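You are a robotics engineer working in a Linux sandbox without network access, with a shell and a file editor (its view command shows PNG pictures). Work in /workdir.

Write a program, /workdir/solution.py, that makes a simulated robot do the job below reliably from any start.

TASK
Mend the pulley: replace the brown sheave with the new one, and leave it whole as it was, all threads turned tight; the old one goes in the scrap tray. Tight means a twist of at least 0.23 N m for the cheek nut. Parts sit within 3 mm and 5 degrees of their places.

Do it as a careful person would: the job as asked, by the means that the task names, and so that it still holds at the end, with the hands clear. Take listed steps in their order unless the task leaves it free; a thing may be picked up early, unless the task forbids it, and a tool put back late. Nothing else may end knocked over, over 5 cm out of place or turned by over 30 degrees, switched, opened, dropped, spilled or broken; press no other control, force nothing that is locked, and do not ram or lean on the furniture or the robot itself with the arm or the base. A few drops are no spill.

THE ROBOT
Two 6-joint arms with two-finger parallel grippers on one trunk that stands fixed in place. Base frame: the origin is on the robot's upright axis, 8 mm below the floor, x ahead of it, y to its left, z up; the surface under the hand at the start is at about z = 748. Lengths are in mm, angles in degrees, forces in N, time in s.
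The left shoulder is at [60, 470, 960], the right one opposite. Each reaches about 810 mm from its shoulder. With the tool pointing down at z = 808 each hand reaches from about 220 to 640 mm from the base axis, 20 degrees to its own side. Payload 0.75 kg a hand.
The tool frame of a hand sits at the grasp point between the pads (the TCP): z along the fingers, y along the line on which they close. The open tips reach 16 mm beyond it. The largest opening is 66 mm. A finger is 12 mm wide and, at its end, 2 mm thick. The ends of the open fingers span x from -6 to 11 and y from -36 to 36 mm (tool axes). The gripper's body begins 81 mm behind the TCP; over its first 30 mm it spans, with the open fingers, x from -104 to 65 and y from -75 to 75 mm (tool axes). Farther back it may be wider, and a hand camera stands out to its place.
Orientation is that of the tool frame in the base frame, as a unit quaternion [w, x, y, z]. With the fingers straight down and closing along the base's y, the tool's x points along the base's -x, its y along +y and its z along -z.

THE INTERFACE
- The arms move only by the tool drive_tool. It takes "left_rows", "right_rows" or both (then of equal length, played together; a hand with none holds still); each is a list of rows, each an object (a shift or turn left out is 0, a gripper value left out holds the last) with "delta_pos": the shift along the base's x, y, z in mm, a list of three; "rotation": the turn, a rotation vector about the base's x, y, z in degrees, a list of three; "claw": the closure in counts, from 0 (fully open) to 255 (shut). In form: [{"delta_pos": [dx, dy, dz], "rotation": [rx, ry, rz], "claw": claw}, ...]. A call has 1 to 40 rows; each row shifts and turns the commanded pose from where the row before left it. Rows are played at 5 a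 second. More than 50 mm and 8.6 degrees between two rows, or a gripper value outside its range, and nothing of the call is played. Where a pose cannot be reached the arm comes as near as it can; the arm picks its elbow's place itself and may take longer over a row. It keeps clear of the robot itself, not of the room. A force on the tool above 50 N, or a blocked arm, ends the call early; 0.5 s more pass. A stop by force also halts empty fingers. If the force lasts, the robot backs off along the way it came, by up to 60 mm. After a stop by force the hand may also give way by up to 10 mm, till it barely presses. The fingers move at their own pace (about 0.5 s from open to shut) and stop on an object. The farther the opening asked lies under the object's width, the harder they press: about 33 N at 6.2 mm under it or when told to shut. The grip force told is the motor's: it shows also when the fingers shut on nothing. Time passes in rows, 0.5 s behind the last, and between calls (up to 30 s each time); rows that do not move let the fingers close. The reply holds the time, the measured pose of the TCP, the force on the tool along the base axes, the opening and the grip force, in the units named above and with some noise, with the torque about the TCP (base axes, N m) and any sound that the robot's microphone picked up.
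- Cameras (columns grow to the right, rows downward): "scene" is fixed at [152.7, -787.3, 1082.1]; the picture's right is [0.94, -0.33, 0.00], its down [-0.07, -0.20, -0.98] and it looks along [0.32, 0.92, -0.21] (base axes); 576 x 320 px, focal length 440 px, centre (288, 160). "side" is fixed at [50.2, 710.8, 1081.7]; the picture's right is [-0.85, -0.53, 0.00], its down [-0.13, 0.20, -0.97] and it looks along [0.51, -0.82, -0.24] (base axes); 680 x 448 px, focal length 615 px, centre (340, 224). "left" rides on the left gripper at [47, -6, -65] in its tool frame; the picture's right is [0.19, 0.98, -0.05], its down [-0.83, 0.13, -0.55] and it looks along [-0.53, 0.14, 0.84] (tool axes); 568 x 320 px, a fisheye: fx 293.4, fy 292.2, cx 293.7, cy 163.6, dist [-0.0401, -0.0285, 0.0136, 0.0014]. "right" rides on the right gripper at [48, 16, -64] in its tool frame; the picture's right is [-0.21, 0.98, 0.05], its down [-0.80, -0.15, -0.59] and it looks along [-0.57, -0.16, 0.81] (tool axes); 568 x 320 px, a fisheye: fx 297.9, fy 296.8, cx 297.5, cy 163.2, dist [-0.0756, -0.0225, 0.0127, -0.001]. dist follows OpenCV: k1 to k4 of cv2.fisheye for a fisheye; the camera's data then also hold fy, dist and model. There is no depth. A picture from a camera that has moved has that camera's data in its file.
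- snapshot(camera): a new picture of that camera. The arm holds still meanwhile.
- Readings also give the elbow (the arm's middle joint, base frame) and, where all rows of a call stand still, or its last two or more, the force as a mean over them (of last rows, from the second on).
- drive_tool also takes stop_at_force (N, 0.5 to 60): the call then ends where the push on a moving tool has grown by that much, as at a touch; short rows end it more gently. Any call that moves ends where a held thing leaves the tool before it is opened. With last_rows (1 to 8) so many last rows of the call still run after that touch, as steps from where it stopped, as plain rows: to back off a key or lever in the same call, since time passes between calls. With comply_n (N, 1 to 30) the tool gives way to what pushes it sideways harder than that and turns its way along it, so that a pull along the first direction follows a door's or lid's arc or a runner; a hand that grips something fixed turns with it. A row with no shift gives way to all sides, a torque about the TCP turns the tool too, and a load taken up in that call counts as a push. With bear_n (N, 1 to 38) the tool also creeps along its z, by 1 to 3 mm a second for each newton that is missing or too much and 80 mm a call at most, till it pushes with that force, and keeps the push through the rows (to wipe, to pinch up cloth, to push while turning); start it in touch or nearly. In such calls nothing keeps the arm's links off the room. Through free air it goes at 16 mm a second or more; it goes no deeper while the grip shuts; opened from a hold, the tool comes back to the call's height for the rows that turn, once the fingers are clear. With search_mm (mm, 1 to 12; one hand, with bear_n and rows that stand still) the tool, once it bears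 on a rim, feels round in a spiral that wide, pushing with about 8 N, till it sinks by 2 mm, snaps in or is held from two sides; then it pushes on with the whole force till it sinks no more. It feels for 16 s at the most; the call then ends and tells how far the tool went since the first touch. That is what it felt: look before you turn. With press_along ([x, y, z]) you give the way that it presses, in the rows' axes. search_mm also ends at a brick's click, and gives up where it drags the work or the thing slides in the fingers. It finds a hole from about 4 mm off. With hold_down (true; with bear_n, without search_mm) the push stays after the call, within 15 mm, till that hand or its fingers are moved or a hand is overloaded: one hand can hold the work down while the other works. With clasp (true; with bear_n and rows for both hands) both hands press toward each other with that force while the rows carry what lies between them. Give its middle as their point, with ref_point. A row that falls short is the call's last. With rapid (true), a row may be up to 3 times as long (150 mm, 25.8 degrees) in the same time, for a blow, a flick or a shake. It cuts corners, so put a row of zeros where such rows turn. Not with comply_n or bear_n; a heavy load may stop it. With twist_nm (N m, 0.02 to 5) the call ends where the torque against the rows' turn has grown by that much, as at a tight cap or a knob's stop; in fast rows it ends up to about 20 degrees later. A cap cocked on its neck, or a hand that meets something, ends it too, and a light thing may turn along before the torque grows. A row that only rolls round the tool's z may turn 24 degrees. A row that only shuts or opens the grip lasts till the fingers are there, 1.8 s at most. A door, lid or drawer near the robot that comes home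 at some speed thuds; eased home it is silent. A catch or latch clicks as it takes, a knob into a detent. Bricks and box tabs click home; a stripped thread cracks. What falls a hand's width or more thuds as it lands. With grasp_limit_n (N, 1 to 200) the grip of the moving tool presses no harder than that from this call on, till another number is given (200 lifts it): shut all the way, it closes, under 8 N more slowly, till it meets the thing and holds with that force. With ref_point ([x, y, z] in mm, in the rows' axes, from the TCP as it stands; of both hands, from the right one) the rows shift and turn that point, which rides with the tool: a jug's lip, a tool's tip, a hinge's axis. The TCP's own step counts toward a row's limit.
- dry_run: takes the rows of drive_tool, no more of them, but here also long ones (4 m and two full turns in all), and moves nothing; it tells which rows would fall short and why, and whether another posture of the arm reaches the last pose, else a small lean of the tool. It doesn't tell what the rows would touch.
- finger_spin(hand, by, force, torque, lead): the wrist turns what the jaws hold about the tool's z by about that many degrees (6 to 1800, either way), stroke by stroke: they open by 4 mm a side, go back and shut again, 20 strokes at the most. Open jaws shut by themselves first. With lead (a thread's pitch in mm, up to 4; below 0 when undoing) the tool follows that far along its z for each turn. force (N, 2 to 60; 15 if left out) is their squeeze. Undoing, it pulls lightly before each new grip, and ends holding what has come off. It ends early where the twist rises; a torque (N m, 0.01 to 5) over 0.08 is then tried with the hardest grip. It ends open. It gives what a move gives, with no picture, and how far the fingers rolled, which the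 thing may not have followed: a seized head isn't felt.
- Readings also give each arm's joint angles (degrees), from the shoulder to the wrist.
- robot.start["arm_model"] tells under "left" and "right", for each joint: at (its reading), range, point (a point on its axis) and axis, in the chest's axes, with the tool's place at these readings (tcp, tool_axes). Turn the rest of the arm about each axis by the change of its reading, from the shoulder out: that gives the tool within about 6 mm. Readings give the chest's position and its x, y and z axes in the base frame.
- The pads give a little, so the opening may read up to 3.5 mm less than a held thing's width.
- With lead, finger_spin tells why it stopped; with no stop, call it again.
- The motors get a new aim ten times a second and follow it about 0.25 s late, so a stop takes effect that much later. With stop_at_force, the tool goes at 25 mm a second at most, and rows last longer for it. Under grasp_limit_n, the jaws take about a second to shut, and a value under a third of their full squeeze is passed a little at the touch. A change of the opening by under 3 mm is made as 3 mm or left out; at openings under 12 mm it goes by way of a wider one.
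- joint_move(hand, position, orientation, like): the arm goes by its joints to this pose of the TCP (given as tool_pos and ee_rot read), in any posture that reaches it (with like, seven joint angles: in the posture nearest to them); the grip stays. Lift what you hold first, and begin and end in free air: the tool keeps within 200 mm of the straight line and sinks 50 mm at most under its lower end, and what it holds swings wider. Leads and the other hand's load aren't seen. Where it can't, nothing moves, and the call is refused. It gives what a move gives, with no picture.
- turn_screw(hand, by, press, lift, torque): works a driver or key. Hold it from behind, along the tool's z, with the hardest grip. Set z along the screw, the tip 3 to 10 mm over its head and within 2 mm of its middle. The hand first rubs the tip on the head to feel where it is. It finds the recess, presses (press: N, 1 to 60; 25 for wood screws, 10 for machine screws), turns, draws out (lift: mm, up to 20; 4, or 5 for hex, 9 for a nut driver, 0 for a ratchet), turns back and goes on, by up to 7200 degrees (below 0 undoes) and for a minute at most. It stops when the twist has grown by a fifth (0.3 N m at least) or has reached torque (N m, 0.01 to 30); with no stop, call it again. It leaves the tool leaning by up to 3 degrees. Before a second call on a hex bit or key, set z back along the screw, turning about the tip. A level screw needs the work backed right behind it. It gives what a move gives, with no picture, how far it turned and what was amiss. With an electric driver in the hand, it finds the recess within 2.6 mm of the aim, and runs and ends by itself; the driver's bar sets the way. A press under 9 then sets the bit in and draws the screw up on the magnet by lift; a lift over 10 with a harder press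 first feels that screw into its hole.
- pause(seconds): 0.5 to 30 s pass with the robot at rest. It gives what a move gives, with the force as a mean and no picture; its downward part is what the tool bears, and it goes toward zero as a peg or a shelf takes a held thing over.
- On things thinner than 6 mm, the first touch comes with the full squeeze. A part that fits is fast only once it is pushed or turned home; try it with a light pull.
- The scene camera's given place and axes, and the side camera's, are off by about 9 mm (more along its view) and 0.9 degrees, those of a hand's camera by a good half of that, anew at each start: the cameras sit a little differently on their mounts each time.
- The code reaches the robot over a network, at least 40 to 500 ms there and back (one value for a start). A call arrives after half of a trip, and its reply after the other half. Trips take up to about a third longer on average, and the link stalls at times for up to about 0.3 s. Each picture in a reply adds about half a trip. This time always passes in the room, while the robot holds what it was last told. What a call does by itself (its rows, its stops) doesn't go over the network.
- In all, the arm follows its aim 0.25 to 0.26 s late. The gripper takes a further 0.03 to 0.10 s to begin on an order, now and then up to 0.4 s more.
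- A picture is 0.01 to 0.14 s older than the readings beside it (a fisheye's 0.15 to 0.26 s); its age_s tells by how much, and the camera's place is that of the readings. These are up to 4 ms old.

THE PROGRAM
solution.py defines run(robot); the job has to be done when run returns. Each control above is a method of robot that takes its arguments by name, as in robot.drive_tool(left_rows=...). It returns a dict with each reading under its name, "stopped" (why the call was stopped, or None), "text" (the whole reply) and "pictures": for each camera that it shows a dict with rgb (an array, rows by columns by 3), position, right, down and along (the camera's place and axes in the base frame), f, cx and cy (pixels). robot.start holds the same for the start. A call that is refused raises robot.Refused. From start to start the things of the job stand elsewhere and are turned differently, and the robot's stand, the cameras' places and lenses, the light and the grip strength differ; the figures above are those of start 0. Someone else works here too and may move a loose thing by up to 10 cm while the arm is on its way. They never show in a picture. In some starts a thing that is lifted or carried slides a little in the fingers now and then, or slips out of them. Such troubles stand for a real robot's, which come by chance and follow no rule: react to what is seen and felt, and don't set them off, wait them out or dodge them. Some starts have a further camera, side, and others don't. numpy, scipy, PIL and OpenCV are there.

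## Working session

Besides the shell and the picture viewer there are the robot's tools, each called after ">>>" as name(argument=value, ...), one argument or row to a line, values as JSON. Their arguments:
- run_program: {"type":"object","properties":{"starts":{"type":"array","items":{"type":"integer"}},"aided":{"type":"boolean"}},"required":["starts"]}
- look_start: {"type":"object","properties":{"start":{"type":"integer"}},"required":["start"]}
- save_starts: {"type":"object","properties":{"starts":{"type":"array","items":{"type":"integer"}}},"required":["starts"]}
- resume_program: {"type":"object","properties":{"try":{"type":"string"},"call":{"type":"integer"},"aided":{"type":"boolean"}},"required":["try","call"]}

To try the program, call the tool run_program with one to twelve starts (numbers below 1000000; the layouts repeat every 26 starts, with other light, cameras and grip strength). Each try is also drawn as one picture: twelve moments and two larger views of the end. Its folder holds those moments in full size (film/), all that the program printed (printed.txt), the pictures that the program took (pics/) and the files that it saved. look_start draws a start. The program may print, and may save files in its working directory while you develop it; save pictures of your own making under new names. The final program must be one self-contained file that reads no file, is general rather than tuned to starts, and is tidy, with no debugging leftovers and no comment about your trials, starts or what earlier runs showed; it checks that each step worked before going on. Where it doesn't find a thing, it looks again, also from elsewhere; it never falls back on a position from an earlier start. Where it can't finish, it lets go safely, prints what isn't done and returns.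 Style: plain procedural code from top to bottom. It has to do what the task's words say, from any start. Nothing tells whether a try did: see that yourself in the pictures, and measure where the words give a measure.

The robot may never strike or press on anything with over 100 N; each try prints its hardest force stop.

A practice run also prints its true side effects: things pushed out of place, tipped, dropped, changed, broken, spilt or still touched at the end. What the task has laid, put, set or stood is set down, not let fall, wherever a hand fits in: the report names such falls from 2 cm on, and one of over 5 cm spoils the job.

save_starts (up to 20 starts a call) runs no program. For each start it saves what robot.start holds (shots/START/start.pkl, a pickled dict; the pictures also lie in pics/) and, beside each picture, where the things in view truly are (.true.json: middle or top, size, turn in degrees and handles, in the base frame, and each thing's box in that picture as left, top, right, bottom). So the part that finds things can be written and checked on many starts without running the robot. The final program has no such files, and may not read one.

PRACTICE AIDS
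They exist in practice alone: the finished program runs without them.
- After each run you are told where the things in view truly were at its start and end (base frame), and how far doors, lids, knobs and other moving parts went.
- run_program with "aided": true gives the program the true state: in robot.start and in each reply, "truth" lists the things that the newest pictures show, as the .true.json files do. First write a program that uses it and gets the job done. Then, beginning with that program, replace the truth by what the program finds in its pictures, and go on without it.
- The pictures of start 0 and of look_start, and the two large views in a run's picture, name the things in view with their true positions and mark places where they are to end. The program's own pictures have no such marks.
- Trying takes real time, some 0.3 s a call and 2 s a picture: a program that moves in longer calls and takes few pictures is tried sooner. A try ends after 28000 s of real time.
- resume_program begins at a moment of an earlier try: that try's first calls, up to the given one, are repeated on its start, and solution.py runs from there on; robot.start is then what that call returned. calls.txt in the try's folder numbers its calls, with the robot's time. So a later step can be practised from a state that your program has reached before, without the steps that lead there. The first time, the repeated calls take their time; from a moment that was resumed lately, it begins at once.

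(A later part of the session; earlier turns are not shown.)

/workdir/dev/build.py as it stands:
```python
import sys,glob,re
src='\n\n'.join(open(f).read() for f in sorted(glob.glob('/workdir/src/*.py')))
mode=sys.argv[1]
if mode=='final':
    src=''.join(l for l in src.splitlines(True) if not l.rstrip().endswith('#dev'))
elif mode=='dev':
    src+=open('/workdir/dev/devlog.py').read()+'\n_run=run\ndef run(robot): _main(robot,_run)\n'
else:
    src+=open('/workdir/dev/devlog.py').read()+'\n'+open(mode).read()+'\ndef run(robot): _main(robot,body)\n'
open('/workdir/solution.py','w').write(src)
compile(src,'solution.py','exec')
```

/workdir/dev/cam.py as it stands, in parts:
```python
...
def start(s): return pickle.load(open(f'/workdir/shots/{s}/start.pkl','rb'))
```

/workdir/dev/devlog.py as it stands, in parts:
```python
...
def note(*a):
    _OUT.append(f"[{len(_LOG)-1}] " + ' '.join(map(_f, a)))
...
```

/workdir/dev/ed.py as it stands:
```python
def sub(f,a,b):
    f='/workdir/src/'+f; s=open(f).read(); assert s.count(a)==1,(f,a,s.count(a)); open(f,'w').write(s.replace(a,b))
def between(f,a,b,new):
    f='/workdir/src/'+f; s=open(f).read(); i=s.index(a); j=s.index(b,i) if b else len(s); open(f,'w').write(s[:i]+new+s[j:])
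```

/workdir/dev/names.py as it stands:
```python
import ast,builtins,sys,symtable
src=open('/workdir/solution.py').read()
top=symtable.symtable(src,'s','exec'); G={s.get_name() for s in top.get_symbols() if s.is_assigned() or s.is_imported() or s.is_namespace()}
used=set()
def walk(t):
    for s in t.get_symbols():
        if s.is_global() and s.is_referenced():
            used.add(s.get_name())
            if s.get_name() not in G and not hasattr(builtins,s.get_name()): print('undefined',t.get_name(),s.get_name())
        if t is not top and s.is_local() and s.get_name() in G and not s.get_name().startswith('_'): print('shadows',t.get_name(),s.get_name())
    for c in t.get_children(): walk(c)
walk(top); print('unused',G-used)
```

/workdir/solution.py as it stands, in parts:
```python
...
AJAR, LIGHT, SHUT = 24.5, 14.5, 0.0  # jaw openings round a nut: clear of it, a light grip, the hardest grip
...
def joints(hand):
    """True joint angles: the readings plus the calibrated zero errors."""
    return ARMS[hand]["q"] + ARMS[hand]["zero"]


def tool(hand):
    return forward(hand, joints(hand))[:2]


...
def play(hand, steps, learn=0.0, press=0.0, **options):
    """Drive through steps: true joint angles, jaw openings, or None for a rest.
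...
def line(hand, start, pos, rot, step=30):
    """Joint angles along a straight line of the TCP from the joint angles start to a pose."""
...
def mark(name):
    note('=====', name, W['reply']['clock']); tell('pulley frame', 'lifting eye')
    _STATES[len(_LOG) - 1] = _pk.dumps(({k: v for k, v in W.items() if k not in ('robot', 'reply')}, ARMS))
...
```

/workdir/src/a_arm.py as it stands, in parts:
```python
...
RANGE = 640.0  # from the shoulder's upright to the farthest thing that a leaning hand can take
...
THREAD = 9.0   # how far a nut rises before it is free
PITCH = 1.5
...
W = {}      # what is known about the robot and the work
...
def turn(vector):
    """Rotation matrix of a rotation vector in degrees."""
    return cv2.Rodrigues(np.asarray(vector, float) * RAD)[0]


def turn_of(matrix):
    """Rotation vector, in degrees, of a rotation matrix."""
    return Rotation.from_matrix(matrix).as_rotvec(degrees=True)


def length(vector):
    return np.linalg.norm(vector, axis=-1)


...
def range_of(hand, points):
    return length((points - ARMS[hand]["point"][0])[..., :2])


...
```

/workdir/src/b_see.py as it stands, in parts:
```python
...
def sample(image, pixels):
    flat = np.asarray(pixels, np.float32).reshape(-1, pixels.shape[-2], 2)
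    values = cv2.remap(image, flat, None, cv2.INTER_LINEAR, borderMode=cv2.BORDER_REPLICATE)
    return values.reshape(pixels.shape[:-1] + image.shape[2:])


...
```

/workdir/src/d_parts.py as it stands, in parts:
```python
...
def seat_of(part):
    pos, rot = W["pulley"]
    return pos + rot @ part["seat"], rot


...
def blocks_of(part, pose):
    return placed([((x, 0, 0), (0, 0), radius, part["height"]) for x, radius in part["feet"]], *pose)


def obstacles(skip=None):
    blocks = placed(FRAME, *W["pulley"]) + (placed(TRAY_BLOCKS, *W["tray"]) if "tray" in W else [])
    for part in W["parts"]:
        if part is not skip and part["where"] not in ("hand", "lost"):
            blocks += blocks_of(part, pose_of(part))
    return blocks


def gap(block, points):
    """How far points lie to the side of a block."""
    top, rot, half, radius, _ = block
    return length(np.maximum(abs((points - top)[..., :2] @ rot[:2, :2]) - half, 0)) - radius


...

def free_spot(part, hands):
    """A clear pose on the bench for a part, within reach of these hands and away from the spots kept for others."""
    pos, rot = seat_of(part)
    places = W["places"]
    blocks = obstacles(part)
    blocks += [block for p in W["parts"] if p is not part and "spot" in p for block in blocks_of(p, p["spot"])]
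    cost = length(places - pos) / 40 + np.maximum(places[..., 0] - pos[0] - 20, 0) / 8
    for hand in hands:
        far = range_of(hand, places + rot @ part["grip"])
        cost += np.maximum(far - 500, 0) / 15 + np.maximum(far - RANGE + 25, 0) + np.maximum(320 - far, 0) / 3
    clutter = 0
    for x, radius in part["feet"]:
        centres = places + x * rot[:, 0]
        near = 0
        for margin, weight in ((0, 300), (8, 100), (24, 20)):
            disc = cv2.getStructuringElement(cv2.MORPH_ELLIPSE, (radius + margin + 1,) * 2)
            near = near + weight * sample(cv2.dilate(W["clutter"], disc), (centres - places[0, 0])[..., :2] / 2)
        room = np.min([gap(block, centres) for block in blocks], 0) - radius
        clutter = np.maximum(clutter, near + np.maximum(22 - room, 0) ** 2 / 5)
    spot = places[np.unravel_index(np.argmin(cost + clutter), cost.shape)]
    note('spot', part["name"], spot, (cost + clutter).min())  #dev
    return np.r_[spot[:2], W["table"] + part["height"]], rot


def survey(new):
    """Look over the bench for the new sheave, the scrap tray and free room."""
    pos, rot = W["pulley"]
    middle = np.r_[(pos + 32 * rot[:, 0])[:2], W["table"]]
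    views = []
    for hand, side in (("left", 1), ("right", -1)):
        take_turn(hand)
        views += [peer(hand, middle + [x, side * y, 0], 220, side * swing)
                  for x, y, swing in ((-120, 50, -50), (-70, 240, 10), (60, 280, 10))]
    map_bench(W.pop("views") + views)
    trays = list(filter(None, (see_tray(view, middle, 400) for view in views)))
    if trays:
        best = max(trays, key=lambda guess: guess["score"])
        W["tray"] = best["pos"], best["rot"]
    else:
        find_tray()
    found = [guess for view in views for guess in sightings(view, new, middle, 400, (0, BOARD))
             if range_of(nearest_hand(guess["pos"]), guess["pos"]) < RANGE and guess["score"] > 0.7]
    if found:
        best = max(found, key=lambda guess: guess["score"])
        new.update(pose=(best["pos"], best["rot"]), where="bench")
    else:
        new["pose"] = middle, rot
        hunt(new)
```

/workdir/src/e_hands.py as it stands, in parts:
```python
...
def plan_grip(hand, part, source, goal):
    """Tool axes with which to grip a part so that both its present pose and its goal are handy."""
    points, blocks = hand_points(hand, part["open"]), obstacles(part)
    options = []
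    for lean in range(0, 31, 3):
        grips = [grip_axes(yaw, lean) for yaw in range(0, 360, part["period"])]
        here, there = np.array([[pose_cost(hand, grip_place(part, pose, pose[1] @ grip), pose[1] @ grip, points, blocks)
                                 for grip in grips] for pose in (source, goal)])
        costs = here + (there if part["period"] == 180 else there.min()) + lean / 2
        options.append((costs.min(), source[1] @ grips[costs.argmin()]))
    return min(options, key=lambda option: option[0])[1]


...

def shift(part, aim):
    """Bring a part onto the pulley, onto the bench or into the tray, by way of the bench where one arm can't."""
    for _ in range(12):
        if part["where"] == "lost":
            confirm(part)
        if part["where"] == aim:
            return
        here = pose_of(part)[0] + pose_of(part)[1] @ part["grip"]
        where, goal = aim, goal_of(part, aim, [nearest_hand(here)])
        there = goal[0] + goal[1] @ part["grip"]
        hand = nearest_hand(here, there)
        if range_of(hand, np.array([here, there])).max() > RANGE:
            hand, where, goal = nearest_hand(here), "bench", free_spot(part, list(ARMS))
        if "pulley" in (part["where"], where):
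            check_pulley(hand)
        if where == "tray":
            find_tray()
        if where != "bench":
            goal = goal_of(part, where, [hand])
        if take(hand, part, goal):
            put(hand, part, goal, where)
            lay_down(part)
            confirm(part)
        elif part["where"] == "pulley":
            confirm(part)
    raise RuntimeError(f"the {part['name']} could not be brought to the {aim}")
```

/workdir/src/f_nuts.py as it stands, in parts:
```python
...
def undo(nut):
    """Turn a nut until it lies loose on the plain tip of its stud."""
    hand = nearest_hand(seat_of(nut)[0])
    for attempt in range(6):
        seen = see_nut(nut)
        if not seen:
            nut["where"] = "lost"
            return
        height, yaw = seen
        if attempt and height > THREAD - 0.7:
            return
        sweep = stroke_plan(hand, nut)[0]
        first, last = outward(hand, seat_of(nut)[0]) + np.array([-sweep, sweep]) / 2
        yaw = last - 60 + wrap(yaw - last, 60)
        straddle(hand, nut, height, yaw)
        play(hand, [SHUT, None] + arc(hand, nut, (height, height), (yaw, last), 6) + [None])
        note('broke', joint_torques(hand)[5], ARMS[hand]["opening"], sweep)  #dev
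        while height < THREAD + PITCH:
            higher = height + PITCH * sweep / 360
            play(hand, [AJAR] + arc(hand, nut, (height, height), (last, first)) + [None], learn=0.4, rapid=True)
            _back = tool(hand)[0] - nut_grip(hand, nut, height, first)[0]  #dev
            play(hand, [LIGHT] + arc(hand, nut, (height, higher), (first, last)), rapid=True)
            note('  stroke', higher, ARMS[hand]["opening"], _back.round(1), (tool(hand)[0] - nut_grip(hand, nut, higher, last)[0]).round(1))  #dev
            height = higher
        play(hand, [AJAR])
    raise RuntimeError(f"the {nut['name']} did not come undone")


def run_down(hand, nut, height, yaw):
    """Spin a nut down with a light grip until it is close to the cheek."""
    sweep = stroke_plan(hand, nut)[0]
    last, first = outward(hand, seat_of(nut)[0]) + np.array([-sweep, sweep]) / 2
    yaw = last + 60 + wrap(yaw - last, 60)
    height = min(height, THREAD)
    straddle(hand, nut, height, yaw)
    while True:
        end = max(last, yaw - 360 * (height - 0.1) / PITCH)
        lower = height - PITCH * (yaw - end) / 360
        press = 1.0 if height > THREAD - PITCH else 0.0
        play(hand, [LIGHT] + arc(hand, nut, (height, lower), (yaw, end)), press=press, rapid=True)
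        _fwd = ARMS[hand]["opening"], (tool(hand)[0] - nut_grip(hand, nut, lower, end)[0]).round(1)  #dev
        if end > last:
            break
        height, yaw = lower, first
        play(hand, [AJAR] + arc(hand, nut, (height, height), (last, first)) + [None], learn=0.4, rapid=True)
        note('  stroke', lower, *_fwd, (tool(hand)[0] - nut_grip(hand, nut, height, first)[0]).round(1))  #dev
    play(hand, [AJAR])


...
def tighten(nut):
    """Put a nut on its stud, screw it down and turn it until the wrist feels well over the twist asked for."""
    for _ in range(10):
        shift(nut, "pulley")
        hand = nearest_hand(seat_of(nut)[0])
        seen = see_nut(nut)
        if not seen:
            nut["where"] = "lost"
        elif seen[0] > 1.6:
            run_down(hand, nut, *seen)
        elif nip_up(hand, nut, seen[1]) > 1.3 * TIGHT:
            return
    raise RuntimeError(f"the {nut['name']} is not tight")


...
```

```bash
cd /workdir
python3 - <<'E'
import sys; sys.path.insert(0,'dev')
from ed import *
sub('f_nuts.py','''    """Turn a nut until it lies loose on the plain tip of its stud."""''','''    """Turn a nut until it lies loose on the plain tip of its stud, where a light press keeps it."""''')
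sub('f_nuts.py','if attempt and height > THREAD - 0.7:','if attempt and height > THREAD - 0.7 * min(attempt, 3):')
sub('f_nuts.py','''        while height < THREAD + PITCH:
            higher = height + PITCH * sweep / 360
''','''        while height < THREAD + 1.5 * PITCH:
            higher = height + PITCH * sweep / 360
            press = 2.0 if higher > THREAD - PITCH else 0.0
''')
sub('f_nuts.py','(first, last)), rapid=True)','(first, last)), press=press, rapid=True)')
sub('f_nuts.py','press = 1.0 if height > THREAD - PITCH else 0.0','press = 2.0 if height > THREAD - PITCH else 0.0')
sub('f_nuts.py','''    for _ in range(10):
        shift(nut, "pulley")''','''    for attempt in range(10):
        bring(nut, "pulley")''')
sub('f_nuts.py','elif seen[0] > 1.6:','elif seen[0] > min(1.2 + 0.5 * attempt, 3):')
sub('e_hands.py','def shift(part, aim):','def bring(part, aim):')
sub('e_hands.py','for lean in range(0, 31, 3):','for lean in range(0, 40, 3):')
s=open('src/g_main.py').read().replace('shift(','bring(');open('src/g_main.py','w').write(s)
between('d_parts.py','def free_spot','def survey','''def free_spot(part, hands):
    """A clear pose on the bench for a part, within reach of these hands and away from the spots kept for others."""
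    pos, seated = seat_of(part)
    places = W["places"]
    blocks = obstacles(part)
    blocks += [block for p in W["parts"] if p is not part and "spot" in p for block in blocks_of(p, p["spot"])]
    room = np.min([gap(block, places) for block in blocks], 0)
    crowding = []
    for _, radius in part["feet"]:
        crowding.append(np.maximum(22 + radius - room, 0) ** 2 / 5)
        for margin, weight in ((0, 300), (8, 100), (24, 20)):
            disc = cv2.getStructuringElement(cv2.MORPH_ELLIPSE, (radius + margin + 1,) * 2)
            crowding[-1] += weight * cv2.dilate(W["clutter"], disc)
    options = []
    for yaw in range(-45, 46, 15) if part["kind"] == "cheek" else [0]:
        rot = turn([0, 0, yaw]) @ seated
        cost = length(places - pos) / 40 + np.maximum(places[..., 0] - pos[0] - 20, 0) / 8 + abs(yaw) / 15
        cost += np.max([sample(np.float32(each), (places + x * rot[:, 0] - places[0, 0])[..., :2] / 2)
                        for each, (x, _) in zip(crowding, part["feet"])], 0)
        for hand in hands:
            far = range_of(hand, places + rot @ part["grip"])
            cost += np.maximum(far - 500, 0) / 15 + np.maximum(far - RANGE + 25, 0) + np.maximum(320 - far, 0) / 3
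        options.append((cost.min(), places[np.unravel_index(cost.argmin(), cost.shape)], rot))
    _, spot, rot = min(options, key=lambda option: option[0])
    note('spot', part["name"], spot, _, turn_of(rot @ seated.T)[2])  #dev
    return np.r_[spot[:2], W["table"] + part["height"]], rot


''')
E
python3 dev/build.py dev; python3 dev/names.py | head -20; cat dev/devlog.py; for r in 015_start* ; do :; done; grep -B3 -A12 'left the tool' runs/016_start60/out.txt | cut -c1-170
python3 - <<'E'
import pickle,glob
for f in sorted(glob.glob('/workdir/runs/01[56]_*/out.txt')):
    t=open(f).read()
    if 'left the tool' in t or 'thud' in t:
        ls=t.splitlines()
        for i,l in enumerate(ls):
            if 'left the tool' in l or 'thud' in l:
                prev=[x for x in ls[:i] if '] take' in x][-1]; nx=[x for x in ls[i:] if '] hunt' in x or '] seated' in x and float(x.split('[')[1].split()[-2])>.5][:1]
                print(f.split('/')[-2],prev[:40],'|',l[:75],'|',nx)
E
```

```text
shadows line count
shadows project x
shadows project y
shadows project z
shadows project radius
shadows mask_fingers z
shadows mask_fingers x
shadows mask_fingers y
shadows polygon z
shadows polygon count
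shadows ring radius
shadows ring count
shadows drum radius
shadows circle radius
shadows circle z
shadows circle count
shadows circle x
shadows cheek_outline z
shadows finger_outline count
shadows solve x

# ================= development harness
import pickle as _pk, time as _time, traceback as _tb, types as _ty
np.set_printoptions(suppress=True, linewidth=220, precision=2)
_LOG = []; _OUT = []
def _f(x):
    if isinstance(x, (tuple, list)): return '(' + ' '.join(map(_f, x)) + ')'
    return ' '.join(str(np.round(x, 2) if isinstance(x, (float, np.floating, np.ndarray)) else x).split())
def note(*a):
    _OUT.append(f"[{len(_LOG)-1}] " + ' '.join(map(_f, a)))
_STATES = {}
def mark(name):
    note('=====', name, W['reply']['clock']); tell('pulley frame', 'lifting eye')
    _STATES[len(_LOG) - 1] = _pk.dumps(({k: v for k, v in W.items() if k not in ('robot', 'reply')}, ARMS))
def truth(name, r=None):
    if r is None: r = [l[2] for l in _LOG if l[2].get('truth')][-1]
    return [t for t in r['truth'] if t['name'] == name]
def tell(*names):
    if not _LOG[0][2].get('truth'): return
    for n in names: note('   truth', n, [(t['centre'], t['yaw'], t['tilt']) for t in truth(n)])
def _wrap(robot):
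    w = _ty.SimpleNamespace(start=robot.start, Refused=robot.Refused)
    _LOG.append(('start', {}, robot.start))
    def mk(n):
        def f(**kw):
            r = getattr(robot, n)(**kw); _LOG.append((n, kw, r))
            ex = {k: v for k, v in r.items() if not any(s in k for s in ('_tool_pos', '_ee_rot', '_wrist_force', '_torque', '_opening', '_grasp_force', '_joint angles', '_elbow', 'chest', 'clock', 'text', 'pictures', 'truth', 'joints allow', 'mean force', 'taken', 'stops so far', 'stopped in row')) and v is not None}
            if ex: note('  !!', n, str(ex)[:150])
            return r
        return f
    for n in ('drive_tool', 'snapshot', 'finger_spin', 'pause', 'joint_move', 'dry_run'): setattr(w, n, mk(n))
    return w
def _main(robot, fn):
    t = _time.time()
    try: fn(_wrap(robot))
    except Exception:
        note('CRASH', _tb.format_exc()[-700:]); print('CRASH', _tb.format_exc()[-120:])
    finally:
        note('real time', _time.time() - t)
        _pk.dump(_LOG, open('log.pkl', 'wb')); _pk.dump(_STATES, open('states.pkl', 'wb')); open('out.txt', 'w').write('\n'.join(_OUT) + '\n')
[229] truth lifting eye (((494.0 66.0 791.0) -73.0 1))
[231] pulley left 0.84 0.57 [ 0.71 -0.76 -0.3 ] 0.35
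[242] take divider left [ 0.2 -0.2 0.5] 54.4 lean 0.0 roll 7.7
[243] !! drive_tool {'stopped': 'stopped in row 11 (left hand): the held thing left the tool; the commanded pose is now the measured one'}
[247] pulley left 0.87 0.57 [-1.28 0.96 -0.02] 0.15
[247] seated divider 0.91 0.68 [-0.2 -0.1 0.2]
[247] spot divider [345.2 50.08 745. ] 5.25
[249] pulley left 0.82 0.57 [ 0.43 -0.73 -0.29] 0.28
[257] take divider left [0.1 0.7 0.7] 54.6 lean 0.0 roll 8.1
[260] hold divider 0.81 0.88 [ 0.47 0.45 -1.33] [ 0.83 -0.88 0. ] 54.6
[271] sink [ 0.7 -1.5 -2.2] 3.0
[271] put divider bench -2.19 -2.19 0.34 511.3
[274] part divider left 15 0.77 1.0 [-0.8 1.2 2.1] [ 0. -0.] 0.81 -0.5
[276] pulley left 0.84 0.61 [ 0.05 0.48 -0.16] -0.28
[276] brown 0.41
[276] ===== scrap 519.9
015_start54 [280] take divider right [0.5 1.1 0.5] 5 | [282] !! drive_tool {'stopped': 'stopped in row 5 (right hand): the held th | ['[286] seated divider 0.68 0.77 [ 1. 0.9 -9.1]']
015_start54 [497] take upper cheek right [-0.2 -0.2  | [498] !! drive_tool {'stopped': 'stopped in row 11 (right hand): the held t | ['[508] hunt upper cheek 0.9 [ 299.58 -170.38 746.7 ]']
015_start54 [632] take nut over the sheaves right [  | [682] !! drive_tool {'stopped': 'stopped in row 9 (right hand): the held th | []
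015_start54 [716] take nut by the eye right [-0.5 0. | [763] !! drive_tool {'stopped': 'stopped in row 11 (right hand): the held t | []
015_start58 [236] take divider left [ 0. -0. -1.2] 5 | [238] !! drive_tool {'stopped': 'stopped in row 8 (left hand): the held thi | ['[242] seated divider 0.73 0.76 [ 1.1 0.2 -9.8]']
015_start66 [239] take upper cheek left [ 0.2 -0.1 - | [241] !! drive_tool {'stopped': 'stopped in row 6 (left hand): the held thi | ['[251] hunt upper cheek 0.8 [449.12 219.91 742.97]']
015_start72 [381] take divider right [-0. -0.2 -1.4] | [382] !! drive_tool {'stopped': 'stopped in row 7 (right hand): the held th | ['[386] seated divider 0.77 0.77 [-0.8 -0.3 -4.6]']
015_start76 [668] take nut by the eye left [0.7 0.1  | [733] !! drive_tool {'stopped': 'stopped in row 6 (left hand): the held thi | []
016_start60 [242] take divider left [ 0.2 -0.2 0.5]  | [243] !! drive_tool {'stopped': 'stopped in row 11 (left hand): the held th | ['[247] seated divider 0.91 0.68 [-0.2 -0.1 0.2]']
```

```bash
cd /workdir && python3 dev/names.py | grep -v shadows; cat > dev/t7.py <<'E'
def body(robot):
    global put
    _put = put
    rng = np.random.default_rng(int(robot.start["pictures"]["left"]["rgb"].sum()))
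    done = set()
    def put(hand, part, goal, where):
        key = part["name"], where
        if key not in done and rng.random() < {"cheek": .75, "divider": .75, "sheave": .12, "nut": .15}[part["kind"]]:
            pos, axes = tool(hand)
            to = np.r_[goal[0][:2], pos[2]]
            way = line(hand, joints(hand), to, axes, 25)
            k = 0 if rng.random() < .3 else int(rng.uniform(0, .7) * len(way))
            note('DROP', part["name"], where, k, len(way))
            play(hand, way[:k] + [part["width"] + 3.0])
            play(hand, [None, SHUT, None])
        done.add(key)
        return _put(hand, part, goal, where)
    _run(robot)
    mark('over')
_run = run
E
python3 dev/build.py dev/t7.py; tail -5 solution.py
```

```text
unused set()
    _run(robot)
    mark('over')
_run = run

def run(robot): _main(robot,body)
```

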